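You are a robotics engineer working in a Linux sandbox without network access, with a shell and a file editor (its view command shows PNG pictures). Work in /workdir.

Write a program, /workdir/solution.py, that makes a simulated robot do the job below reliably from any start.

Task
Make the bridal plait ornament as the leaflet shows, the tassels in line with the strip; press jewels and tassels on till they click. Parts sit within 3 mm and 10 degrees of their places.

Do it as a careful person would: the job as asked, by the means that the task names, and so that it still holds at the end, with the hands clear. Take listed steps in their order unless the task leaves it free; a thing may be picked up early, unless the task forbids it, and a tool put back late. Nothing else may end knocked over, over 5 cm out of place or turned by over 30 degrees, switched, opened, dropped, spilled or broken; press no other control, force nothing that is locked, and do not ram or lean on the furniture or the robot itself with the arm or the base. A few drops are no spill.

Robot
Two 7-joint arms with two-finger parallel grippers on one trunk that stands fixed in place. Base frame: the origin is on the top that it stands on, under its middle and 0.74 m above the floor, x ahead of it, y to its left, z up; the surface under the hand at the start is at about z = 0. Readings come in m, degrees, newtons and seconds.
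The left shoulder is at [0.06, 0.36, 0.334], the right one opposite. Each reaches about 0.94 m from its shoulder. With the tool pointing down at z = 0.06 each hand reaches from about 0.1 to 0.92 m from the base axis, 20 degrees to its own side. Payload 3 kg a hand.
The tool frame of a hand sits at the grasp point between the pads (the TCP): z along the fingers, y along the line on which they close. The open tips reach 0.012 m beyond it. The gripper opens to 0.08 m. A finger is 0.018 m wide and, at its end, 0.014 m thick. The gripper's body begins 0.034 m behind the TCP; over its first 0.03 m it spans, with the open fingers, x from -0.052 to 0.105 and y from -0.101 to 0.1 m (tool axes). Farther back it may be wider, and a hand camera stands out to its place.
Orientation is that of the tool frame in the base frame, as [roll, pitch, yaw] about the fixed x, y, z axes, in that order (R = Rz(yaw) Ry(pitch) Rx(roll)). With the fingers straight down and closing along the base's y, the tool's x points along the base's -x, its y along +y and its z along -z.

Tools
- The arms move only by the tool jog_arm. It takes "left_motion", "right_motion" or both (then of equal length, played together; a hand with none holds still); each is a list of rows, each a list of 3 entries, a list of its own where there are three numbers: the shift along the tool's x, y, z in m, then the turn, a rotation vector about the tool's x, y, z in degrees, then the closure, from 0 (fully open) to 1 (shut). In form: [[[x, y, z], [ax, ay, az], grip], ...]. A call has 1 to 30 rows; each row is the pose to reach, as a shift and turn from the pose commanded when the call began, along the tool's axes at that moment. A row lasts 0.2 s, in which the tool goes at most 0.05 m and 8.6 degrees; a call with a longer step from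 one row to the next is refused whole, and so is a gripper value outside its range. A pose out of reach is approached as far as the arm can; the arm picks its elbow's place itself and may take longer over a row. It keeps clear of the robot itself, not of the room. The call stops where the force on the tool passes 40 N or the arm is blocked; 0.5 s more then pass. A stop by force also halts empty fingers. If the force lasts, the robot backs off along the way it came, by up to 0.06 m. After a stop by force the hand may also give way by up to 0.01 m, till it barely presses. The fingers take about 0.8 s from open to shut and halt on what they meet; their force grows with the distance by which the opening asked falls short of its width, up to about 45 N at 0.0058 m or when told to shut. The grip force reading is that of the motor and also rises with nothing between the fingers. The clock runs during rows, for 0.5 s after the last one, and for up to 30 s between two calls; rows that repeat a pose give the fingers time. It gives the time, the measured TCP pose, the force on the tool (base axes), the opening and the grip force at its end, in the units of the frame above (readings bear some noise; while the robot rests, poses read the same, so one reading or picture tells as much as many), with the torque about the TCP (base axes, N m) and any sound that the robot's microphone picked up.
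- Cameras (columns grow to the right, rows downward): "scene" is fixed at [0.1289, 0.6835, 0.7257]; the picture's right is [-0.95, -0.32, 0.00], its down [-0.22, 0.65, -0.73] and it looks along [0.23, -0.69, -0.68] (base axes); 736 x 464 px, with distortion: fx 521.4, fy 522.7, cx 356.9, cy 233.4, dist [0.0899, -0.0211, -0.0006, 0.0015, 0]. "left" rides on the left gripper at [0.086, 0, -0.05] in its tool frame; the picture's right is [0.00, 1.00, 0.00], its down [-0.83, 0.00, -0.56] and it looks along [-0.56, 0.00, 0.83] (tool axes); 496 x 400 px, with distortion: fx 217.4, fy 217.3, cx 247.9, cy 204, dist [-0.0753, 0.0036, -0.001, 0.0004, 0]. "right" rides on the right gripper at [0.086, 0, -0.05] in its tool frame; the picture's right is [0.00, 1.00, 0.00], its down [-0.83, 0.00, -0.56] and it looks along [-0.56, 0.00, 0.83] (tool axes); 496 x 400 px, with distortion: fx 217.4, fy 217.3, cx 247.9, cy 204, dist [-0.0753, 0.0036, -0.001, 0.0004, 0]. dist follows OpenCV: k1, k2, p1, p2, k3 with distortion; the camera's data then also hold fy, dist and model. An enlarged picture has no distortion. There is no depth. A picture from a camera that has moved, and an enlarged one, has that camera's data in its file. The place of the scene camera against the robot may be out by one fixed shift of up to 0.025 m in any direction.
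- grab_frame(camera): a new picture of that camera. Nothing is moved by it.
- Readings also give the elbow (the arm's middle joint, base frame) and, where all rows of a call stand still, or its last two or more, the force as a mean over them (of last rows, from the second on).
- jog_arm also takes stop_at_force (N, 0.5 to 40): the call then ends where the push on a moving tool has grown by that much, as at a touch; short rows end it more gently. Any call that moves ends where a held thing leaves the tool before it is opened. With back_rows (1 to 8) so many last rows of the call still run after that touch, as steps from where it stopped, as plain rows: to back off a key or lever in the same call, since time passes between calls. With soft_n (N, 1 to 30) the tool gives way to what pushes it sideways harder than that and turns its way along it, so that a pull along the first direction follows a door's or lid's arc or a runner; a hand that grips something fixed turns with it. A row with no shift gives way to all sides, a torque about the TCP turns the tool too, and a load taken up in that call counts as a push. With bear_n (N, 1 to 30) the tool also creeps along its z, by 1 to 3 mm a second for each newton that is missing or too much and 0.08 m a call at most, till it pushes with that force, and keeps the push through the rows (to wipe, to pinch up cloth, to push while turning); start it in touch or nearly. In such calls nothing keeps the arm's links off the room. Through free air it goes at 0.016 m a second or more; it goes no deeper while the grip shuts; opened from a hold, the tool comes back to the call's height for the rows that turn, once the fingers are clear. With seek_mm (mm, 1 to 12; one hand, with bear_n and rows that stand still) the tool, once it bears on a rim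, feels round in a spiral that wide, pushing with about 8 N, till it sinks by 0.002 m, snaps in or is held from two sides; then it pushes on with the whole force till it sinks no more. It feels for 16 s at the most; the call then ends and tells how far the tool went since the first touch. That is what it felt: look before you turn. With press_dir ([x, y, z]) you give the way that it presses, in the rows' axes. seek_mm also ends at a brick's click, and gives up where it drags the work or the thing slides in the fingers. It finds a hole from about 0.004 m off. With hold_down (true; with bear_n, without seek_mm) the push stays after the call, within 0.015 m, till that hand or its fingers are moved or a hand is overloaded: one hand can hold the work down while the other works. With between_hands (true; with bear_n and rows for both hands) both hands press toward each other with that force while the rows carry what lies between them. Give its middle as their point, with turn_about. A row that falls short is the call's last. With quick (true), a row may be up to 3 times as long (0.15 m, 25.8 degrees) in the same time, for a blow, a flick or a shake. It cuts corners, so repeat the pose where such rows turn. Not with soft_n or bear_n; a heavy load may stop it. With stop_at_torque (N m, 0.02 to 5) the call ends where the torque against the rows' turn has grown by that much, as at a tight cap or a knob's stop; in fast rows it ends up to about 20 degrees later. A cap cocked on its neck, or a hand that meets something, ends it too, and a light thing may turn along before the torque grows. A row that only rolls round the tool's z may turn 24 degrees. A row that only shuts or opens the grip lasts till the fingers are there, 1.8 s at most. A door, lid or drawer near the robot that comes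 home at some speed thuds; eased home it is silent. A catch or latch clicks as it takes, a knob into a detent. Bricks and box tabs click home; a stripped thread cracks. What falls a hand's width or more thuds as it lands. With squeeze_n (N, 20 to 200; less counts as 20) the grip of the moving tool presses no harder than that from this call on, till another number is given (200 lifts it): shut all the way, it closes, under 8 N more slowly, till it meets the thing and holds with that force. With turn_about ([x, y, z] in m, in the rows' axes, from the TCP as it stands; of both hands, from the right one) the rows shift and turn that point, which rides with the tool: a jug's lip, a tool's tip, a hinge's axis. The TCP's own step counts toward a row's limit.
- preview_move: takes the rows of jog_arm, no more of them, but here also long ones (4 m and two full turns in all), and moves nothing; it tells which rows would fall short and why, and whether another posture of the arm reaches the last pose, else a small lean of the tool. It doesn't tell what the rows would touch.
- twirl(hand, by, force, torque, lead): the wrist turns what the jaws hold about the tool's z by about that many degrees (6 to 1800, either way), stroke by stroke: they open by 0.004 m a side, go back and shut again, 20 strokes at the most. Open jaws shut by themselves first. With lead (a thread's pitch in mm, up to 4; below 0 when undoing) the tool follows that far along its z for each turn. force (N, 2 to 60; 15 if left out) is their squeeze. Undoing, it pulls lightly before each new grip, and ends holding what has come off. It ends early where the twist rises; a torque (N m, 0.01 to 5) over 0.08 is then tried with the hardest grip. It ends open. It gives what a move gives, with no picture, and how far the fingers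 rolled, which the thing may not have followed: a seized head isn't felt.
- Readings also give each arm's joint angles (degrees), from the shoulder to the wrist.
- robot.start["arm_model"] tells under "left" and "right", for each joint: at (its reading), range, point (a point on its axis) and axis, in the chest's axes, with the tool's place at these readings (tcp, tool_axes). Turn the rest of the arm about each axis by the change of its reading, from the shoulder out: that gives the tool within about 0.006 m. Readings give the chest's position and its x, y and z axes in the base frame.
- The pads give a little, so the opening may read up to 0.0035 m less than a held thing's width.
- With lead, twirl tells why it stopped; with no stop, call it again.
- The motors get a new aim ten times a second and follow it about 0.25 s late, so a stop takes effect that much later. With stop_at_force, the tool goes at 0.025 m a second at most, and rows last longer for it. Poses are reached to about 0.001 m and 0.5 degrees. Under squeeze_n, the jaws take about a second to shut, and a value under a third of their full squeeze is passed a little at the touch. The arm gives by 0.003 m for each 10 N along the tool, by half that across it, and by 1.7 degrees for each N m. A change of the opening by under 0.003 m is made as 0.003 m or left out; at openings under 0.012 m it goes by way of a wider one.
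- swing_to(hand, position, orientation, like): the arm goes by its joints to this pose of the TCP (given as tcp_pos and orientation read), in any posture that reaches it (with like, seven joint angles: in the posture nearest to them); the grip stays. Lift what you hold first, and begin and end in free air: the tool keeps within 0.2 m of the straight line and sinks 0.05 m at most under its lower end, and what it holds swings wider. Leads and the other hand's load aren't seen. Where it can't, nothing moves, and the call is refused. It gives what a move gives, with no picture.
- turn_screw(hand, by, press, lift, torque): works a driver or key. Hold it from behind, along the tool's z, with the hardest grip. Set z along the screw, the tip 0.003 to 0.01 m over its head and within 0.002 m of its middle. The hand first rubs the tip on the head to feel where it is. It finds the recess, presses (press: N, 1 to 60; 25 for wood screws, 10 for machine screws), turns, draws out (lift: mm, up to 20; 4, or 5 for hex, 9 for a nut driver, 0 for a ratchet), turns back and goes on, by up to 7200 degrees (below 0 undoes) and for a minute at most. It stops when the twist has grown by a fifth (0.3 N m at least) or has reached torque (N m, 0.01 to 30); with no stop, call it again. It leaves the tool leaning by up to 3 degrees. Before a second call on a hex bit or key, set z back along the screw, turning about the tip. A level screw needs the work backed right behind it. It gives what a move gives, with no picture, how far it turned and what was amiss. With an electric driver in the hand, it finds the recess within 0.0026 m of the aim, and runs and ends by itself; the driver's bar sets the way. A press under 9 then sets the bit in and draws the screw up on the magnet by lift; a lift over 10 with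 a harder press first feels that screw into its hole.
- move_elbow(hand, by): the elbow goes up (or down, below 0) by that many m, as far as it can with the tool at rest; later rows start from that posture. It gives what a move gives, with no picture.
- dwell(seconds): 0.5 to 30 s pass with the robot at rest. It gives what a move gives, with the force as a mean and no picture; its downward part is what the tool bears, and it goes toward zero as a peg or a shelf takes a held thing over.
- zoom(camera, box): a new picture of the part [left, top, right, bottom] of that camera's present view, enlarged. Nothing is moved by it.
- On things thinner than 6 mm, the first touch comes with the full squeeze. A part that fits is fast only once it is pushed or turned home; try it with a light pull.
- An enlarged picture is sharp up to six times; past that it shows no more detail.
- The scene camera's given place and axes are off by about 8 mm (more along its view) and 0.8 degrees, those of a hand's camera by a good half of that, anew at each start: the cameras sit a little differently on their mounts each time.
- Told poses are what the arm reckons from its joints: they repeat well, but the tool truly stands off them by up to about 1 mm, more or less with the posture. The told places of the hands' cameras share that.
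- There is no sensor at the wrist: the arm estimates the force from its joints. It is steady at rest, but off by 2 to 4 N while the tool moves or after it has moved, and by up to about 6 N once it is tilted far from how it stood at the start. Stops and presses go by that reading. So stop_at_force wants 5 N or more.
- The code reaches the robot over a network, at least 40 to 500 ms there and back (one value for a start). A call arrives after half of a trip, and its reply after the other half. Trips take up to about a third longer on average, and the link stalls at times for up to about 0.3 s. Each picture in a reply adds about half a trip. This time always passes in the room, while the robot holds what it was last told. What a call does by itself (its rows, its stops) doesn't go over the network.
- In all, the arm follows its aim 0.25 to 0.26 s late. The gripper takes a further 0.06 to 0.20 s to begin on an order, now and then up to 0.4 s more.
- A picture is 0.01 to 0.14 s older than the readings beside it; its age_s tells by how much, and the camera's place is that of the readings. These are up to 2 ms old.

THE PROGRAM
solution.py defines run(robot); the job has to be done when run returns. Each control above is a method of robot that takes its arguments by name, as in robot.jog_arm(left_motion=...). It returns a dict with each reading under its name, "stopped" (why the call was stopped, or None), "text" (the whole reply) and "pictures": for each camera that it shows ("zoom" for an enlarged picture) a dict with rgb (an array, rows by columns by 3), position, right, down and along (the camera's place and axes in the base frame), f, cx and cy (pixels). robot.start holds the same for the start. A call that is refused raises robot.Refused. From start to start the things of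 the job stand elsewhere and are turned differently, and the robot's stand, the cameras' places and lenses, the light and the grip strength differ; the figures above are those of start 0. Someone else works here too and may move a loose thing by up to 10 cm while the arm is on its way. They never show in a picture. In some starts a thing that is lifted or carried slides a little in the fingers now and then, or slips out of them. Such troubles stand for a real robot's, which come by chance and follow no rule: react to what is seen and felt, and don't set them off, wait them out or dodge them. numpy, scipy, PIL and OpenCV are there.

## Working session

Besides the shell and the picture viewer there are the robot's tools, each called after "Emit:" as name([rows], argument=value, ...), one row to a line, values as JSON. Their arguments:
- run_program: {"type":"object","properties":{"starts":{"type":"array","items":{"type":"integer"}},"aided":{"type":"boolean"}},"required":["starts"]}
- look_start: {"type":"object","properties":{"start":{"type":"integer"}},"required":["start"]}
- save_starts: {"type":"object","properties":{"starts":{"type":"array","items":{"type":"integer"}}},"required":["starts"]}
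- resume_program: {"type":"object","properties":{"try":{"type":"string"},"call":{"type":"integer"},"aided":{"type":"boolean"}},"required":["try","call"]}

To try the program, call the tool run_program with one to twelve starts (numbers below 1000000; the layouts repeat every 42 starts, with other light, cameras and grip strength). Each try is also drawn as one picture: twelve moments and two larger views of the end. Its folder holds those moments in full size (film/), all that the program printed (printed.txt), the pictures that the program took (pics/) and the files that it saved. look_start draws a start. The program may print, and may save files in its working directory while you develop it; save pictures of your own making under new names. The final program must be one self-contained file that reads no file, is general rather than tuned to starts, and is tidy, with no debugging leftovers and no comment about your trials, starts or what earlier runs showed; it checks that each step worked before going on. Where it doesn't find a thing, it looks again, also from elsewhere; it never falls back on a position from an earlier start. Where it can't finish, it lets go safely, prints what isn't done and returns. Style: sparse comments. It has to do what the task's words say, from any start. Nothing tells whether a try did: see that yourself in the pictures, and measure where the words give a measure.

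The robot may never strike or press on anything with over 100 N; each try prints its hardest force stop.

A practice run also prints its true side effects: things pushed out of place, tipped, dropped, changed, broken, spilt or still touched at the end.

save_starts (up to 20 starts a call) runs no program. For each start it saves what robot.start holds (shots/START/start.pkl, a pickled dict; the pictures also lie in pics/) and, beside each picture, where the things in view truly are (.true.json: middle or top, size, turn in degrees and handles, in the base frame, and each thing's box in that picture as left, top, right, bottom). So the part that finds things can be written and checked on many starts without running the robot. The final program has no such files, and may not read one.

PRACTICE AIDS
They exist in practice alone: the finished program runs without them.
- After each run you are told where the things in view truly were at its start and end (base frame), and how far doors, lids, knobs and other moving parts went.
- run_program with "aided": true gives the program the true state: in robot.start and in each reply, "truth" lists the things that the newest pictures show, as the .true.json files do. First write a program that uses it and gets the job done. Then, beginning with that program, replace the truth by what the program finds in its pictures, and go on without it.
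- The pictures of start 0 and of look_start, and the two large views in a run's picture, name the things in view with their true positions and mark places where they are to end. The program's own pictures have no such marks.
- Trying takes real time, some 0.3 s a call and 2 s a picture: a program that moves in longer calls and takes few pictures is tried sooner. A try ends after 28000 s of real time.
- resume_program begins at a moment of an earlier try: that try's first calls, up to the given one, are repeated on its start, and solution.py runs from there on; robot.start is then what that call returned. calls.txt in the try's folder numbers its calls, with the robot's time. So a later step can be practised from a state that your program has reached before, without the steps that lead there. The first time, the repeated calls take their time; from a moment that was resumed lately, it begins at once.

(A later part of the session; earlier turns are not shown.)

```bash
cd /workdir; wc -l src/*.py dev/*.py; sed -n 70,400p runs/018_start0/log.txt | cut -c1-220
```

```text
   95 src/a_geom.py
  247 src/b_vision.py
  140 src/bb_overview.py
  194 src/c_arm.py
  260 src/d_room.py
  396 src/e_job.py
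   34 dev/base0.py
   39 dev/cal1.py
   32 dev/cal2.py
   92 dev/collect.py
   51 dev/exp1.py
   23 dev/exp2.py
   32 dev/fit1.py
   21 dev/fit2.py
   25 dev/lib.py
   12 dev/mont.py
    4 dev/mounts.py
   14 dev/ov1.py
   17 dev/prev.py
   25 dev/prev2.py
   10 dev/tile.py
   55 dev/trace.py
    6 dev/v1.py
    6 dev/v2.py
   16 dev/v3.py
 1846 total
281  345     pin 32.27583462462025 origin [353.   10.3]
283  348     sees [ 3.3  0.5 11.2] pitch -1.9 yaw 80 0.84 | true-est [-0.1  0.4 -2.3] tilt 6 yaw -147.0
284  350     release [ 353.5 -149.9   34.4] h90 t6 j[ 57.  37.   3. 113.  -8.  36. -23.]
292  358   loc l white [ 353.5 -149.    21.7] lean 7 yaw 4 | true-est [-0.5 -0.8 -2.7] tilt 0 yaw -147.0
293  358   take 0.5 w56 [ 353.5 -148.6   32.7] h93 t0 -> FIT [ 353.  -150.1   33.2] h90 t7
297  366     sees [4.3 0.3 9.9] pitch -1.5 yaw 87 0.83 | true-est [-0.6 -0.8 -2.7] tilt 0 yaw -145.0
298  368     width 55.1 held [-0.1  0.  10.4] pitch 7.5 yaw 89 j[ 54.  34.   5. 118.  -6.  29. -22.]
301  370     pin 32.08157607522881 origin [353.2  10.6]
303  372     sees [ 3.4  0.2 11.2] pitch -2.9 yaw 77 0.84 | true-est [-0.4 -0.8 -3.4] tilt 7 yaw -149.0
304  374     release [ 354.  -150.2   34. ] h90 t7 j[ 57.  37.   3. 112.  -9.  38. -22.]
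311  380   loc l white [ 353.6 -149.    21.6] lean 8 yaw 2 | true-est [-0.7 -0.8 -2.6] tilt 0 yaw -148.0
312  380   take 0.6 w56 [ 353.7 -148.6   32.7] h86 t0 -> FIT [ 353.2 -149.8   33.2] h90 t8
316  389     sees [5.7 0.6 9.5] pitch -3.3 yaw 91 0.81 | true-est [ 0.5 -0.8 -2.6] tilt 0 yaw -149.0
317  391     width 55.1 held [-0.5 -0.  11.3] pitch 7.5 yaw 84 j[ 54.  34.   6. 118.  -7.  29. -29.]
320  393     pin 31.474480324521686 origin [353.8  10.1]
322  395     sees [ 4.5  0.4 11.1] pitch -3.2 yaw 90 0.83 | true-est [-0.2  0.  -3.5] tilt 8 yaw -146.0
323  398     stop the force on the tool changed by as much as was asked; the c [ 354.4 -150.3   35.3] [-0.1, -0.1, 1.5]
323  398     release [ 354.4 -150.3   35.3] h90 t8 j[ 58.  37.   2. 112.  -9.  38. -23.]
330  405   loc l white [ 354.6 -149.5   21.4] lean 7 yaw 6 | true-est [-0.6 -0.3 -2.4] tilt 0 yaw -145.0
331  405   take 0.5 w56 [ 354.6 -149.1   32.7] h90 t0 -> FIT [ 353.8 -150.3   33.2] h90 t7
335  412     sees [ 3.9  0.2 10.2] pitch -2.4 yaw 90 0.83 | true-est [-0.3 -0.3 -2.4] tilt 0 yaw -146.0
336  414     width 55.1 held [-0.6 -0.  11.1] pitch 7.1 yaw 84 j[ 54.  34.   6. 118.  -7.  29. -26.]
339  417     pin 31.890452695946745 origin [354.4  10.1]
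341  419     sees [7.  0.2 9.5] pitch -5.9 yaw 91 0.82 | true-est [-0.7  1.1 -2.4] tilt 7 yaw -146.0
342  421     release [ 354.4 -149.8   34.5] h90 t7 j[ 57.  37.   3. 112.  -9.  37. -23.]
350  429   loc l white [ 354.7 -148.9   21.9] lean 7 yaw 4 | true-est [-0.7 -0.9 -2.9] tilt 0 yaw -146.0
351  429   take 0.5 w56 [ 354.7 -148.5   32.7] h87 t0 -> FIT [ 354.5 -150.2   33.2] h90 t7
355  437     sees [ 6.4 -0.2  8. ] pitch -4.6 yaw 76 0.79 | true-est [-0.1 -0.9 -2.9] tilt 0 yaw -147.0
356  439     width 55.1 held [-0.7 -0.  10.3] pitch 7.4 yaw 83 j[ 54.  34.   6. 118.  -6.  29. -29.]
359  441     pin 32.42070148075852 origin [354.5  10.4]
361  443     sees [ 3.8  0.1 10.8] pitch -3.0 yaw 78 0.83 | true-est [-0.2 -0.6 -4. ] tilt 7 yaw -145.0
362  446     release [ 354.9 -149.4   34.5] h90 t7 j[ 58.  37.   3. 112.  -8.  38. -23.]
370  453   loc l white [ 354.7 -149.3   21.3] lean 7 yaw -9 | true-est [-0.7 -0.4 -2.3] tilt 0 yaw -145.0
371  453   take 0.5 w56 [ 354.7 -148.9   32.7] h93 t0 -> FIT [ 354.6 -149.9   33.1] h90 t7
375  461   SETBACK Setback the grip on the wreath failed | true-est [-0.7 -0.4 -2.3] tilt 0 yaw -145.0
380  465   loc l white [ 354.7 -149.1   21.6] lean 7 yaw -9 | true-est [ 0.2 -0.6 -2.6] tilt 0 yaw -144.0
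381  465   take 0.5 w56 [ 354.8 -148.8   32.7] h84 t0 -> FIT [ 354.6 -149.8   33.1] h90 t7
385  473     sees [4.9 0.5 9.4] pitch -2.5 yaw 94 0.82 | true-est [-0.7 -0.6 -2.6] tilt 0 yaw -144.0
386  476     width 44.5 held [-0.4 -0.  10.8] pitch 6.5 yaw 93 j[ 54.  34.   5. 118.  -6.  28. -32.]
389  478     pin 31.913558221360784 origin [354.4   9.7]
391  480     sees [ 13.3   1.6 -19.2] pitch 80.7 yaw 97 0.29 | true-est [-0.8 -0.3 -4.3] tilt 6 yaw -138.0
392  482     stop the force on the tool changed by as much as was asked; the c [ 354.5 -151.    45.1] [0.3, -0.8, 0.2]
392  482     release [ 354.5 -151.    45.1] h90 t7 j[ 57.  36.   3. 113.  -9.  38. -22.]
399  489   loc l white [ 352.  -150.3   30.1] lean 35 yaw 6 | true-est [-0.5  0.3 -0.1] tilt 8 yaw -144.0
403  495   SETBACK Lost the wreath is not where it was | true-est [-0.5  0.3 -0.1] tilt 8 yaw -144.0
409  501 stock tN(180,174)0.99 tN(233,75)0.99 tN(345,330)0.97 jr(226,-258)0.93 jr(357,-258)0.93 jg(313,-246)0.90 jr(255,206)0.89 jg(191,-36)0.87 jg(209,258)0.67 jg(334,57)0.67 ww(355,-151)0.88 jg(332,-168)0.63 jg(380,-14
414  507   loc l white [ 352.7 -150.5   29.2] lean 30 yaw 5 | true-est [-0.8  0.7  0.5] tilt 8 yaw -144.0
417  511   loc l white [ 353.2 -150.5   29.3] lean 28 yaw 6 | true-est [-1.1  0.6  0.4] tilt 8 yaw -144.0
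417  511   take 4.0 w56 [ 356.8 -152.2   39.1] h148 t30 -> FIT [ 355.1 -148.9   32.7] h105 t3
421  519   SETBACK Setback the grip on the wreath failed | true-est [-1.1  0.6  0.4] tilt 8 yaw -144.0
426  523   loc l white [ 350.9 -150.6   32.6] lean 29 yaw 1 | true-est [ 0.2  0.9 -2.9] tilt 5 yaw -145.0
429  526   loc l white [ 352.3 -150.2   32.1] lean 29 yaw -10 | true-est [-1.2  0.4 -2.4] tilt 5 yaw -145.0
430  526   take 1.8 w56 [ 356.7 -150.5   45.8] h176 t30 -> FIT [ 353.8 -146.9   33.1] h105 t1
434  534     sees [5.4 0.6 7.9] pitch -3.4 yaw -177 0.73 | true-est [-1.2  0.4 -2.4] tilt 7 yaw -145.0
435  536     width 55.3 held [-3.2 -0.  14.6] pitch 0.7 yaw -175 j[60. 41. -7. 99. 30. 64. 31.]
438  539     pin 34.4846731004942 origin [354.3  10.1]
440  541     sees [ 32.8   0.  -32.4] pitch 25.9 yaw -114 0.18 | true-est [ 0.   0.1 -2.3] tilt 28 yaw 149.0
441  543     stop the force on the tool changed by as much as was asked; the c [ 354.  -145.9   55.2] [-0.7, 0.4, -0.2]
441  543     release [ 354.  -145.9   55.2] h105 t1 j[ 63.  32.  -3. 118.   3.  30. -17.]
443  545 == green jewel on stud 1  (real 619 cpu 37)
448  551   loc l green [191.1 -32.1   0. ] lean 0 yaw 16 | true-est [-0.1  0.1 -0.2] tilt 0 yaw 76.0
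449  551   take 0.9 w20 [191.1 -32.1  13.7] h45 t0 -> FIT [354.3 126.3  44.5] h75 t0
453  557     sees [ 2.3  0.2 11.5] pitch -2.9 yaw 29 1.00 | true-est [-0.4  0.4 -0.2] tilt 0 yaw 76.0
454  559     width 19.9 held [-0.2 -0.  13.8] pitch 0.1 yaw 29 j[ 63.  20.   6. 151. -12.   9. -55.]
457  562     pin 30.77057789303644 origin [352.7   9.8]
459  564     sees [14.4  0.9  6.6] pitch -11.0 yaw 27 0.80 | true-est [-0.8  0.2 -0.2] tilt 0 yaw 106.0
460  568     heard snap
460  568     stop the force on the tool changed by as much as was asked; the c [353.  126.   44.9] [0.5, -0.6, -0.4]
460  568     release [353.  126.   44.9] h75 t0 j[ 40.  14.  -1. 159.   1.   8. -67.]
462  571 == red jewel on stud 2  (real 649 cpu 38)
473  588   loc r red [253.6 207.3  12. ] lean 0 yaw 17 | true-est [ 0.4 -0.3 -0.2] tilt 0 yaw -42.0
474  588   take 0.0 w20 [253.6 207.3  25.7] h285 t0 -> FIT [352.7  79.9  44.5] h270 t0
478  594     sees [ 0.2  0.  13.2] pitch -2.3 yaw -93 0.92 | true-est [ 0.4 -0.2 -0.2] tilt 0 yaw -42.0
479  596     width 19.9 held [ 0.3  0.  13.9] pitch -0.1 yaw -92 j[ 63.  36.   8. 115.  -9.  30. -28.]
482  598     pin 32.79555669487449 origin [352.    9.1]
484  600     sees [ 3.4  0.2 10.7] pitch -2.5 yaw -93 0.81 | true-est [0.5 0.2 0.3] tilt 0 yaw -57.0
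485  604     heard snap
485  604     stop the force on the tool changed by as much as was asked; the c [352.   79.9  45.1] [1.0, 0.3, -1.7]
485  604     release [352.   79.9  45.1] h270 t-0 j[ 51.  28.   4. 130.  -6.  22. -30.]
487  607 == green jewel on stud 3  (real 685 cpu 40)
498  624   SETBACK Lost the jewel is not where it was | true-est [ 42.  -10.2  -2. ] tilt 0 yaw -62.0
504  628 stock tN(180,174)0.99 tN(233,75)0.99 tN(345,330)0.97 jr(226,-258)0.93 jr(357,-258)0.93 jg(209,258)0.67 jg(334,57)0.67 ww(355,-149)1.00 jg(332,-168)0.63 jg(380,-143)0.63 jg(279,-174)0.88
509  634   loc l green [ 280.  -174.4   12. ] lean 0 yaw -10 | true-est [-1.   0.4 -0.2] tilt 0 yaw -130.0
510  634   take 0.2 w20 [ 280.  -174.4   25.7] h105 t0 -> FIT [351.9  28.5  44.5] h105 t0
514  641     sees [ 0.4  0.5 13.1] pitch -2.2 yaw 116 0.97 | true-est [ 0.1  0.4 -0.2] tilt 0 yaw -130.0
515  643     width 19.4 held [-0.2 -0.  14.1] pitch 0.0 yaw 115 j[ 64.  33.   4. 120.  -4.  27.  -5.]
518  646     pin 31.297677352022824 origin [353.4  10.3]
520  648     sees [ 3.2  0.4 11.7] pitch -2.6 yaw 115 0.89 | true-est [0.1 0.7 0.3] tilt 0 yaw -130.0
521  652     stop the force on the tool changed by as much as was asked; the c [353.9  29.7  46.5] [-0.5, 0.7, -0.5]
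522  655     heard snap
522  655     stop the force on the tool changed by as much as was asked; the c [353.9  29.7  45. ] [-0.2, 1.2, 1.2]
522  655     release [353.9  29.7  45. ] h105 t-0 j[ 46.  19.   2. 147.  -2.  14. -26.]
524  657 == red jewel on stud 4  (real 739 cpu 43)
529  663   loc l red [ 355.6 -256.1   12. ] lean 0 yaw -2 | true-est [-0.6  0.1 -0.2] tilt 0 yaw -62.0
530  663   take 0.1 w20 [ 355.6 -256.1   25.7] h90 t0 -> FIT [353.4 -25.3  44.5] h105 t0
534  669     sees [ 0.3  0.1 12. ] pitch -2.1 yaw 92 0.97 | true-est [-0.4  0.1 -0.2] tilt 0 yaw -62.0
535  671     width 20.1 held [-0.3 -0.  13.2] pitch -0.2 yaw 92 j[ 58.  47.   7.  94.  -8.  40. -21.]
538  674     pin 30.968661965081388 origin [353.1  10.5]
540  676     sees [ 2.2  0.1 11.2] pitch -2.8 yaw 91 0.99 | true-est [0.  0.7 0.4] tilt 0 yaw -47.0
541  680     stop the force on the tool changed by as much as was asked; the c [353.2 -25.2  45.5] [-0.7, 1.2, 4.9]
542  683     heard snap
542  683     stop the force on the tool changed by as much as was asked; the c [353.4 -25.5  44.3] [0.7, -0.3, 1.6]
542  683     release [353.4 -25.5  44.3] h105 t-0 j[ 49.  23.   3. 139.  -4.  18. -19.]
544  686 == green jewel on stud 5  (real 775 cpu 44)
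549  691   SETBACK Lost the jewel is not where it was | true-est [-27.4 118.4  29. ] tilt 0 yaw -47.0
555  694 stock tN(180,174)0.99 tN(233,75)0.99 tN(345,330)0.97 jr(226,-258)0.93 jg(209,258)0.67 jg(334,57)0.67 ww(355,-149)1.00 jg(332,-168)0.63
560  701   SETBACK Lost the jewel is not where it was | true-est [-102.8  -87.3   10. ] tilt 0 yaw -13.0
566  704 stock tN(180,174)0.99 tN(233,75)0.99 tN(345,330)0.97 jr(226,-258)0.93 jg(209,258)0.67 jg(334,57)0.67 ww(355,-149)1.00 jg(344,-177)0.63 jg(362,-178)0.60
571  711   SETBACK Lost the jewel is not where it was | true-est [-115.3  -78.4   10. ] tilt 0 yaw -13.0
577  714 stock tN(180,174)0.99 tN(233,75)0.99 tN(345,330)0.97 jr(226,-258)0.93 jg(209,258)0.67 jg(334,57)0.67 ww(355,-149)1.00 jg(362,-178)0.60 jg(343,-175)0.63
582  721   SETBACK Lost the jewel is not where it was | true-est [-114.1  -79.5   10. ] tilt 0 yaw -13.0
588  724 stock tN(180,174)0.99 tN(233,75)0.99 tN(345,330)0.97 jr(226,-258)0.93 jg(209,258)0.67 jg(334,57)0.67 ww(355,-149)1.00 jg(362,-178)0.60 jg(342,-175)0.64
593  730   SETBACK Lost the jewel is not where it was | true-est [-113.1  -79.5   10. ] tilt 0 yaw -13.0
599  733 stock tN(180,174)0.99 tN(233,75)0.99 tN(345,330)0.97 jr(226,-258)0.93 jg(209,258)0.67 jg(334,57)0.67 ww(355,-149)1.00 jg(362,-178)0.60 jg(343,-175)0.63
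604  740   SETBACK Lost the jewel is not where it was | true-est [-114.1  -79.5   10. ] tilt 0 yaw -13.0
610  743 stock tN(180,174)0.99 tN(233,75)0.99 tN(345,330)0.97 jr(226,-258)0.93 jg(209,258)0.67 jg(334,57)0.67 ww(355,-149)1.00 jg(362,-178)0.60 jg(341,-174)0.59
615  750   SETBACK Lost the jewel is not where it was | true-est [-112.1  -80.5   10. ] tilt 0 yaw -13.0
621  753 stock tN(180,174)0.99 tN(233,75)0.99 tN(345,330)0.97 jr(226,-258)0.93 jg(209,258)0.67 jg(334,57)0.67 ww(355,-149)1.00 jg(362,-178)0.60 jg(342,-176)0.63
626  760   SETBACK Lost the jewel is not where it was | true-est [-113.1  -79.5   10. ] tilt 0 yaw -13.0
632  763 stock tN(180,174)0.99 tN(233,75)0.99 tN(345,330)0.97 jr(226,-258)0.93 jg(209,258)0.67 jg(334,57)0.67 ww(355,-149)1.00 jg(362,-178)0.60 jg(342,-175)0.63
637  770   SETBACK Lost the jewel is not where it was | true-est [-113.1  -79.5   10. ] tilt 0 yaw -13.0
643  773 stock tN(180,174)0.99 tN(233,75)0.99 tN(345,330)0.97 jr(226,-258)0.93 jg(209,258)0.67 jg(334,57)0.67 ww(355,-149)1.00 jg(362,-178)0.60 jg(343,-175)0.63
648  779   SETBACK Lost the jewel is not where it was | true-est [-114.1  -79.5   10. ] tilt 0 yaw -13.0
654  782 stock tN(180,174)0.99 tN(233,75)0.99 tN(345,330)0.97 jr(226,-258)0.93 jg(209,258)0.67 jg(334,57)0.67 ww(355,-149)1.00 jg(362,-178)0.60 jg(342,-175)0.63
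659  789   SETBACK Lost the jewel is not where it was | true-est [-113.1  -79.5   10. ] tilt 0 yaw -13.0
665  792 stock tN(180,174)0.99 tN(233,75)0.99 tN(345,330)0.97 jr(226,-258)0.93 jg(209,258)0.67 jg(334,57)0.67 ww(355,-149)1.00 jg(362,-178)0.60 jg(341,-174)0.59
670  798   SETBACK Lost the jewel is not where it was | true-est [-112.1  -80.5   10. ] tilt 0 yaw -13.0
676  802 stock tN(180,174)0.99 tN(233,75)0.99 tN(345,330)0.97 jr(226,-258)0.93 jg(209,258)0.67 jg(334,57)0.67 ww(355,-149)1.00 jg(362,-178)0.60 jg(343,-176)0.63
< truncated lines 170-201 >
...h270 t0 j[ 63.  51.   4.  87.  -5.  42. -20.]
785  943   loc r None [340.5 327.8  12. ] lean 0 yaw -90 | true-est [ 0.5 -0.2 -0.6] tilt 1 yaw 90.0
786  943   take 5.0 w20 [340.5 285.8  29. ] h270 t0 -> RELAY [340.  285.6  29.5] h270 t0
790  949     sees [-39.4   0.1  15.7] pitch -1.4 yaw -0 0.87 | true-est [ 0.1 -0.2 -0.6] tilt 1 yaw 90.0
791  951     width 18.9 held [-42.2   0.   17.3] pitch -0.1 yaw 0 j[ 63.  50.   4.  88.  -4.  43. -21.]
794  955     release [340.  285.3  30.4] h270 t0 j[ 63.  51.   4.  87.  -5.  42. -20.]
801  962   loc r None [340.1 327.5  12. ] lean 0 yaw -90 | true-est [ 1.   0.  -0.6] tilt 1 yaw 90.0
802  962   take 5.0 w20 [339.9 285.5  29. ] h270 t0 -> RELAY [340.  285.6  29.5] h270 t0
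806  969     sees [-40.    0.1  15.4] pitch -0.8 yaw 0 0.88 | true-est [-0.1  0.  -0.6] tilt 1 yaw 90.0
807  971     width 18.9 held [-42.1   0.   17. ] pitch -0.0 yaw 0 j[ 63.  50.   4.  88.  -4.  43. -21.]
810  975     release [340.2 285.   29.9] h270 t-0 j[ 63.  51.   4.  87.  -5.  42. -20.]
817  983   loc r None [340.5 327.   12. ] lean 0 yaw -90 | true-est [ 0.6  0.5 -0.6] tilt 1 yaw 90.0
818  983   take 5.0 w20 [340.3 285.   29. ] h270 t0 -> RELAY [340.  285.6  29.5] h270 t0
822  989     sees [-39.2   0.   16.2] pitch -0.8 yaw 0 0.87 | true-est [ 0.4  0.5 -0.6] tilt 1 yaw 90.0
823  992     width 18.9 held [-41.6  -0.   17.6] pitch -0.1 yaw -0 j[ 63.  50.   4.  88.  -5.  43. -21.]
826  996     release [340.4 286.8  30. ] h270 t-0 j[ 63.  52.   4.  87.  -5.  42. -20.]
833 1003   loc r None [340.6 328.4  12. ] lean 0 yaw -90 | true-est [ 0.4  0.1 -0.6] tilt 1 yaw 90.0
834 1003   take 5.0 w20 [340.6 286.4  29. ] h270 t0 -> RELAY [340.  285.6  29.5] h270 t0
838 1010     sees [-39.7   0.1  16. ] pitch -1.2 yaw 0 0.87 | true-est [ 0.9  0.1 -0.6] tilt 1 yaw 90.0
839 1012     width 18.9 held [-42.1  -0.   17.5] pitch -0.1 yaw -0 j[ 63.  50.   4.  87.  -5.  43. -21.]
842 1016     release [340.7 285.6  29.7] h270 t-0 j[ 63.  51.   4.  87.  -5.  42. -20.]
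849 1022   loc r None [341.  327.5  12. ] lean 0 yaw -90 | true-est [ 0.2  0.  -0.6] tilt 1 yaw 90.0
850 1022   take 5.0 w20 [340.7 285.5  29. ] h270 t0 -> RELAY [340.  285.6  29.5] h270 t0
854 1029     sees [-39.7   0.4  16.3] pitch -0.7 yaw -0 0.87 | true-est [ 0.5  0.  -0.6] tilt 1 yaw 89.0
855 1031     width 18.9 held [-41.6  -0.   17.4] pitch -0.0 yaw 0 j[ 63.  50.   4.  87.  -5.  43. -20.]
858 1035     release [340.8 286.   30.2] h270 t-0 j[ 63.  51.   4.  87.  -5.  42. -20.]
865 1041   loc r None [340.7 327.8  12. ] lean 0 yaw -90 | true-est [ 0.3 -0.3 -0.6] tilt 1 yaw 90.0
866 1041   take 5.0 w20 [340.7 285.8  29. ] h270 t0 -> RELAY [340.  285.6  29.5] h270 t0
870 1048     sees [-41.2   0.3  16.4] pitch 0.2 yaw -0 0.88 | true-est [ 0.8 -0.3 -0.6] tilt 1 yaw 90.0
871 1050     width 18.9 held [-42.1   0.   17.5] pitch -0.2 yaw 0 j[ 63.  50.   4.  88.  -5.  43. -21.]
874 1054     release [340.5 285.7  30.6] h270 t-0 j[ 63.  51.   5.  87.  -5.  42. -20.]
876 1056 == tassel 2  (real 1103 cpu 88)
881 1060   loc r None [340.7 327.6  12. ] lean 0 yaw -90 | true-est [ 0.4 -0.  -0.6] tilt 1 yaw 90.0
882 1060   take 5.0 w20 [340.6 285.6  29. ] h270 t0 -> RELAY [340.  285.6  29.5] h270 t0
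886 1068     sees [-38.3   0.4  15.6] pitch -1.6 yaw -0 0.85 | true-est [ 0.6 -0.  -0.6] tilt 1 yaw 90.0
887 1069     width 18.9 held [-42.2   0.   17.6] pitch 0.0 yaw -0 j[ 63.  50.   4.  87.  -5.  43. -21.]
890 1073     release [340.3 285.2  30.1] h270 t-0 j[ 63.  51.   4.  87.  -5.  42. -20.]
897 1080   loc r None [340.1 327.2  12. ] lean 0 yaw -90 | true-est [ 0.8  0.4 -0.6] tilt 1 yaw 90.0
898 1080   take 5.0 w20 [340.2 285.2  29. ] h270 t0 -> RELAY [340.  285.6  29.5] h270 t0
902 1086     sees [-39.5   0.3  15.8] pitch -0.4 yaw -0 0.87 | true-est [ 0.2  0.4 -0.6] tilt 1 yaw 90.0
903 1088     width 18.9 held [-41.4   0.   17.2] pitch 0.0 yaw -0 j[ 63.  50.   4.  88.  -5.  43. -21.]
906 1092     release [340.8 286.5  29.8] h270 t-0 j[ 63.  52.   5.  86.  -6.  42. -20.]
913 1099   loc r None [340.9 328.1  12. ] lean 0 yaw -90 | true-est [ 0.1  0.5 -0.6] tilt 1 yaw 90.0
914 1099   take 5.0 w20 [340.8 286.1  29. ] h270 t0 -> RELAY [340.  285.6  29.5] h270 t0
918 1105     sees [-40.9   0.1  15.9] pitch 0.1 yaw -0 0.89 | true-est [ 0.9  0.5 -0.6] tilt 1 yaw 90.0
919 1107     width 18.9 held [-41.6   0.   17.1] pitch -0.0 yaw -0 j[ 63.  50.   4.  87.  -5.  43. -21.]
922 1111     release [340.9 286.3  29.2] h270 t-0 j[ 63.  52.   5.  87.  -6.  42. -20.]
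929 1118   loc r None [340.7 328.2  12. ] lean 0 yaw -90 | true-est [ 0.4  0.3 -0.6] tilt 1 yaw 90.0
930 1118   take 5.0 w20 [340.6 286.2  29. ] h270 t0 -> RELAY [340.  285.6  29.5] h270 t0
934 1125     sees [-40.6   0.3  15.9] pitch 0.2 yaw -0 0.88 | true-est [ 1.   0.3 -0.6] tilt 1 yaw 90.0
935 1127     width 18.9 held [-41.8   0.   17.1] pitch -0.0 yaw -0 j[ 63.  50.   4.  87.  -5.  43. -21.]
938 1130     release [340.4 285.8  29.6] h270 t-0 j[ 63.  51.   4.  87.  -5.  42. -20.]
945 1138   loc r None [340.7 327.4  12. ] lean 0 yaw -90 | true-est [ 0.4  0.1 -0.6] tilt 1 yaw 90.0
946 1138   take 5.0 w20 [340.5 285.4  29. ] h270 t0 -> RELAY [340.  285.6  29.5] h270 t0
950 1144     sees [-39.3  -0.2  15.7] pitch -0.0 yaw 0 0.87 | true-est [ 0.7 -0.9 -0.6] tilt 1 yaw 90.0
951 1146     width 18.9 held [-41.    0.   17.2] pitch -0.0 yaw 0 j[ 63.  50.   4.  87.  -5.  43. -20.]
954 1150     release [340.3 287.5  29.2] h270 t-0 j[ 63.  52.   5.  86.  -6.  42. -20.]
961 1158   loc r None [340.7 328.   12. ] lean 0 yaw -90 | true-est [ 0.5  0.5 -0.6] tilt 1 yaw 90.0
962 1158   take 5.0 w20 [340.4 286.   29. ] h270 t0 -> RELAY [340.  285.6  29.5] h270 t0
966 1164     sees [-40.   -0.1  16.1] pitch -0.6 yaw 0 0.88 | true-est [ 0.6  0.5 -0.6] tilt 1 yaw 89.0
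967 1166     width 18.9 held [-41.8   0.   17.4] pitch 0.0 yaw -0 j[ 63.  50.   4.  87.  -5.  43. -20.]
970 1170     release [340.5 285.9  30.1] h270 t0 j[ 62.  52.   5.  87.  -5.  42. -21.]
977 1178   loc r None [341.  327.7  12. ] lean 0 yaw -90 | true-est [ 0.1 -0.2 -0.6] tilt 1 yaw 90.0
978 1178   take 5.0 w20 [340.8 285.7  29. ] h270 t0 -> RELAY [340.  285.6  29.5] h270 t0
982 1184     sees [-39.9   0.1  15.9] pitch 0.1 yaw 0 0.88 | true-est [ 0.9 -0.2 -0.6] tilt 1 yaw 90.0
983 1186     width 18.9 held [-41.    0.   17.3] pitch -0.0 yaw -0 j[ 63.  50.   4.  87.  -5.  43. -21.]
986 1190     release [340.1 287.4  29.6] h270 t0 j[ 63.  52.   5.  86.  -5.  42. -20.]
993 1198   loc r None [341.4 328.5  12. ] lean 0 yaw -92 | true-est [ 0.4  0.1 -0.6] tilt 1 yaw 88.0
994 1198   take 5.0 w20 [340.1 286.5  29. ] h268 t0 -> RELAY [340.  285.6  29.5] h270 t0
998 1205     sees [-39.2   0.2  15.7] pitch -1.2 yaw 0 0.86 | true-est [-0.2  0.1 -0.6] tilt 1 yaw 88.0
999 1207     width 18.9 held [-42.   -0.   17.4] pitch -0.0 yaw -0 j[ 63.  50.   4.  87.  -5.  43. -19.]
1002 1211     release [340.3 285.   30.1] h270 t-0 j[ 62.  51.   5.  87.  -5.  42. -20.]
1009 1218   loc r None [340.4 327.   12. ] lean 0 yaw -90 | true-est [ 0.7 -0.4 -0.6] tilt 1 yaw 90.0
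1010 1218   take 5.0 w20 [340.2 285.   29. ] h270 t0 -> RELAY [340.  285.6  29.5] h270 t0
1014 1225     sees [-38.7   0.2  15.5] pitch -0.6 yaw 0 0.87 | true-est [ 0.5 -0.4 -0.6] tilt 1 yaw 90.0
1015 1227     width 18.9 held [-40.6  -0.   17. ] pitch -0.1 yaw -0 j[ 63.  50.   4.  88.  -5.  43. -21.]
1018 1231     release [340.2 287.8  29.3] h270 t-0 j[ 63.  52.   5.  86.  -5.  42. -20.]
1025 1239   loc r None [340.1 328.5  12. ] lean 0 yaw -90 | true-est [ 0.9  0.1 -0.6] tilt 1 yaw 90.0
1026 1239   take 5.0 w20 [340.1 286.5  29. ] h270 t0 -> RELAY [340.  285.6  29.5] h270 t0
1030 1245     sees [-40.4   0.2  16.1] pitch -0.3 yaw 0 0.88 | true-est [ 0.8  0.1 -0.6] tilt 1 yaw 90.0
1031 1247     width 18.9 held [-40.9  -0.   17.1] pitch -0.1 yaw -0 j[ 63.  50.   4.  87.  -5.  43. -21.]
1034 1252     release [340.  287.5  29.4] h270 t-0 j[ 63.  52.   5.  86.  -5.  42. -21.]
1041 1259   loc r None [340.1 328.7  12. ] lean 0 yaw -90 | true-est [ 0.9 -0.2 -0.6] tilt 1 yaw 90.0
1042 1259   take 5.0 w20 [340.  286.7  29. ] h270 t0 -> RELAY [340.  285.6  29.5] h270 t0
1046 1266     sees [-39.6   0.4  16. ] pitch -0.7 yaw 0 0.87 | true-est [ 0.5 -0.2 -0.6] tilt 1 yaw 90.0
1047 1268     width 18.9 held [-41.4  -0.   17.3] pitch -0.1 yaw 0 j[ 63.  50.   4.  87.  -4.  43. -21.]
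1050 1272     release [340.3 286.6  29.5] h270 t-0 j[ 63.  52.   4.  86.  -5.  42. -21.]
1057 1279   loc r None [340.4 328.1  12. ] lean 0 yaw -90 | true-est [ 0.7  0.5 -0.6] tilt 1 yaw 90.0
1058 1279   take 5.0 w20 [340.3 286.1  29. ] h270 t0 -> RELAY [340.  285.6  29.5] h270 t0
1062 1286     sees [-39.1  -0.3  15.2] pitch -0.3 yaw 0 0.87 | true-est [ 1.1  0.5 -0.6] tilt 1 yaw 90.0
1063 1288     width 18.9 held [-40.8  -0.   16.7] pitch -0.1 yaw -0 j[ 63.  50.   4.  87.  -5.  43. -21.]
1066 1292     release [340.  287.5  29.2] h270 t-0 j[ 63.  52.   4.  86.  -5.  42. -20.]
1068 1296 == tassel 3  (real 1340 cpu 104)
1073 1300   loc r None [340.2 328.3  12. ] lean 0 yaw -90 | true-est [ 0.9  0.3 -0.6] tilt 1 yaw 90.0
1074 1300   take 5.0 w20 [340.  286.3  29. ] h270 t0 -> RELAY [340.  285.6  29.5] h270 t0
1078 1306     sees [-39.3   0.5  16. ] pitch -0.7 yaw -0 0.87 | true-est [ 0.6  0.3 -0.6] tilt 1 yaw 90.0
1079 1308     width 18.9 held [-41.1  -0.   17.4] pitch -0.1 yaw -0 j[ 63.  50.   4.  87.  -4.  43. -20.]
1082 1312     release [340.1 286.9  30.8] h270 t-0 j[ 63.  51.   4.  87.  -5.  42. -21.]
1089 1319   loc r None [340.8 328.1  12. ] lean 0 yaw -90 | true-est [ 0.4  0.5 -0.6] tilt 1 yaw 90.0
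1090 1319   take 5.0 w20 [340.5 286.1  29. ] h270 t0 -> RELAY [340.  285.6  29.5] h270 t0
1094 1326     sees [-39.3   0.5  15.9] pitch -0.5 yaw -0 0.87 | true-est [-0.   0.5 -0.6] tilt 1 yaw 90.0
1095 1328     width 18.9 held [-41.1  -0.   17.2] pitch -0.1 yaw 0 j[ 63.  50.   4.  87.  -4.  43. -20.]
1098 1332     release [340.4 286.7  30.5] h270 t0 j[ 63.  52.   4.  86.  -5.  42. -21.]
1105 1339   loc r None [340.4 328.1  12. ] lean 0 yaw -90 | true-est [ 0.5  0.5 -0.6] tilt 1 yaw 90.0
1106 1339   take 5.0 w20 [340.6 286.1  29. ] h270 t0 -> RELAY [340.  285.6  29.5] h270 t0
1110 1346     sees [-39.5  -0.   15.9] pitch -0.5 yaw 0 0.87 | true-est [ 0.3  0.5 -0.6] tilt 1 yaw 90.0
1111 1348     width 18.9 held [-41.4  -0.   17.3] pitch 0.0 yaw -0 j[ 63.  50.   4.  87.  -5.  43. -21.]
1114 1352     release [340.2 286.8  30.1] h270 t0 j[ 63.  52.   4.  87.  -5.  42. -20.]
1121 1360   loc r None [340.4 328.2  12. ] lean 0 yaw -90 | true-est [ 0.7  0.4 -0.6] tilt 1 yaw 90.0
1122 1360   take 5.0 w20 [340.3 286.2  29. ] h270 t0 -> RELAY [340.  285.6  29.5] h270 t0
1126 1369     sees [-39.    0.4  15.5] pitch -0.9 yaw 0 0.88 | true-est [ 0.4  0.4 -0.6] tilt 1 yaw 90.0
1127 1371     width 18.9 held [-41.  -0.  17.] pitch -0.1 yaw -0 j[ 63.  50.   4.  87.  -5.  43. -21.]
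1130 1375     release [340.2 287.6  29.5] h270 t0 j[ 63.  52.   5.  86.  -5.  42. -20.]
1137 1382   loc r None [340.4 328.4  12. ] lean 0 yaw -90 | true-est [ 0.7  0.2 -0.6] tilt 1 yaw 90.0
1138 1382   take 5.0 w20 [340.3 286.4  29. ] h270 t0 -> RELAY [340.  285.6  29.5] h270 t0
1142 1389     sees [-39.3   0.6  15.8] pitch -0.6 yaw -0 0.88 | true-est [ 0.1  0.2 -0.6] tilt 1 yaw 90.0
1143 1391     width 18.9 held [-40.9  -0.   17.1] pitch 0.0 yaw 0 j[ 63.  50.   4.  87.  -5.  43. -21.]
1146 1395     release [340.2 287.5  29.6] h270 t0 j[ 63.  52.   5.  86.  -5.  42. -20.]
1153 1402   loc r None [340.2 328.7  12. ] lean 0 yaw -90 | true-est [ 0.8 -0.1 -0.6] tilt 1 yaw 90.0
1154 1402   take 5.0 w20 [340.1 286.7  29. ] h270 t0 -> RELAY [340.  285.6  29.5] h270 t0
1158 1408     sees [-39.4  -0.1  15.5] pitch -0.7 yaw 0 0.88 | true-est [ 0.8 -0.1 -0.6] tilt 1 yaw 90.0
1159 1410     width 18.9 held [-41.3  -0.   16.7] pitch 0.0 yaw 0 j[ 63.  50.   4.  87.  -5.  43. -20.]
1162 1414     release [340.4 287.   29.5] h270 t0 j[ 63.  52.   5.  86.  -5.  42. -20.]
1169 1421   loc r None [340.5 328.1  12. ] lean 0 yaw -90 | true-est [ 0.6  0.4 -0.6] tilt 1 yaw 90.0
1170 1421   take 5.0 w20 [340.3 286.1  29. ] h270 t0 -> RELAY [340.  285.6  29.5] h270 t0
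1174 1427     sees [-39.4   0.   15.4] pitch -0.7 yaw 0 0.87 | true-est [ 0.6  0.4 -0.6] tilt 1 yaw 90.0
1175 1429     width 18.9 held [-41.2   0.   16.6] pitch -0.0 yaw -0 j[ 63.  50.   4.  87.  -5.  43. -21.]
1178 1433     release [340.2 287.1  29.1] h270 t0 j[ 63.  52.   4.  86.  -5.  42. -20.]
1185 1440   loc r None [340.7 328.4  12. ] lean 0 yaw -90 | true-est [ 0.5  0.2 -0.6] tilt 1 yaw 90.0
1186 1440   take 5.0 w20 [340.4 286.4  29. ] h270 t0 -> RELAY [340.  285.6  29.5] h270 t0
1190 1446     sees [-38.2  -0.1  15.3] pitch -0.8 yaw 0 0.86 | true-est [ 0.5  0.2 -0.6] tilt 1 yaw 90.0
1191 1448     width 18.9 held [-41.  -0.  17.] pitch 0.0 yaw -0 j[ 63.  50.   4.  87.  -5.  43. -20.]
1194 1452     release [340.3 287.2  29.7] h270 t0 j[ 63.  52.   5.  86.  -6.  42. -20.]
1201 1459   loc r None [340.5 328.1  12. ] lean 0 yaw -90 | true-est [ 0.6  0.4 -0.6] tilt 1 yaw 90.0
1202 1459   take 5.0 w20 [340.4 286.1  29. ] h270 t0 -> RELAY [340.  285.6  29.5] h270 t0
1206 1465     sees [-39.8   0.1  15.9] pitch -0.3 yaw 0 0.87 | true-est [ 0.4  0.4 -0.6] tilt 1 yaw 90.0
1207 1467     width 18.9 held [-41.    0.   17.1] pitch -0.0 yaw 0 j[ 63.  50.   4.  87.  -5.  43. -21.]
1210 1471     release [340.1 287.2  29.6] h270 t0 j[ 63.  52.   5.  86.  -5.  42. -20.]
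1217 1478   loc r None [340.5 328.3  12. ] lean 0 yaw -90 | true-est [ 0.6  0.2 -0.6] tilt 1 yaw 90.0
1218 1478   take 5.0 w20 [340.3 286.3  29. ] h270 t0 -> RELAY [340.  285.6  29.5] h270 t0
1222 1484     sees [-38.7   0.1  15.4] pitch -0.5 yaw 0 0.87 | true-est [ 0.5  0.2 -0.6] tilt 1 yaw 90.0
1223 1486     width 18.9 held [-40.8  -0.   16.9] pitch 0.0 yaw -0 j[ 63.  50.   4.  87.  -5.  43. -20.]
1226 1490     release [340.4 287.7  28.9] h270 t0 j[ 63.  52.   5.  86.  -6.  42. -20.]
1233 1497   loc r None [340.4 329.   12. ] lean 0 yaw -90 | true-est [ 0.6 -0.5 -0.6] tilt 1 yaw 90.0
1234 1497   take 5.0 w20 [340.4 287.   29. ] h270 t0 -> RELAY [340.  285.6  29.5] h270 t0
1238 1503     sees [-38.4   0.4  15. ] pitch -0.8 yaw 0 0.86 | true-est [ 0.3 -0.5 -0.6] tilt 1 yaw 90.0
1239 1505     width 18.9 held [-41.1   0.   16.7] pitch 0.0 yaw 0 j[ 63.  50.   5.  87.  -5.  43. -20.]
1242 1510     release [340.  287.3  29. ] h270 t0 j[ 63.  52.   5.  86.  -6.  42. -20.]
1249 1516   loc r None [340.1 328.4  12. ] lean 0 yaw -90 | true-est [ 0.9  0.2 -0.6] tilt 1 yaw 90.0
1250 1516   take 5.0 w20 [340.1 286.4  29. ] h270 t0 -> RELAY [340.  285.6  29.5] h270 t0
1254 1523     sees [-40.4   0.2  16.2] pitch 0.0 yaw 0 0.88 | true-est [ 0.5  0.2 -0.6] tilt 1 yaw 90.0
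1255 1525     width 18.9 held [-41.4  -0.   17.3] pitch -0.0 yaw 0 j[ 63.  50.   4.  87.  -5.  43. -20.]
1258 1529     release [340.3 287.   30.1] h270 t0 j[ 63.  52.   5.  86.  -5.  42. -20.]
1264 1538 END real 1597 cpu 121 ['white wreath on stud 6', 'green jewel on stud 5', 'red jewel on stud 6', 'tassel 1', 'tassel 2', 'tassel 3']
```

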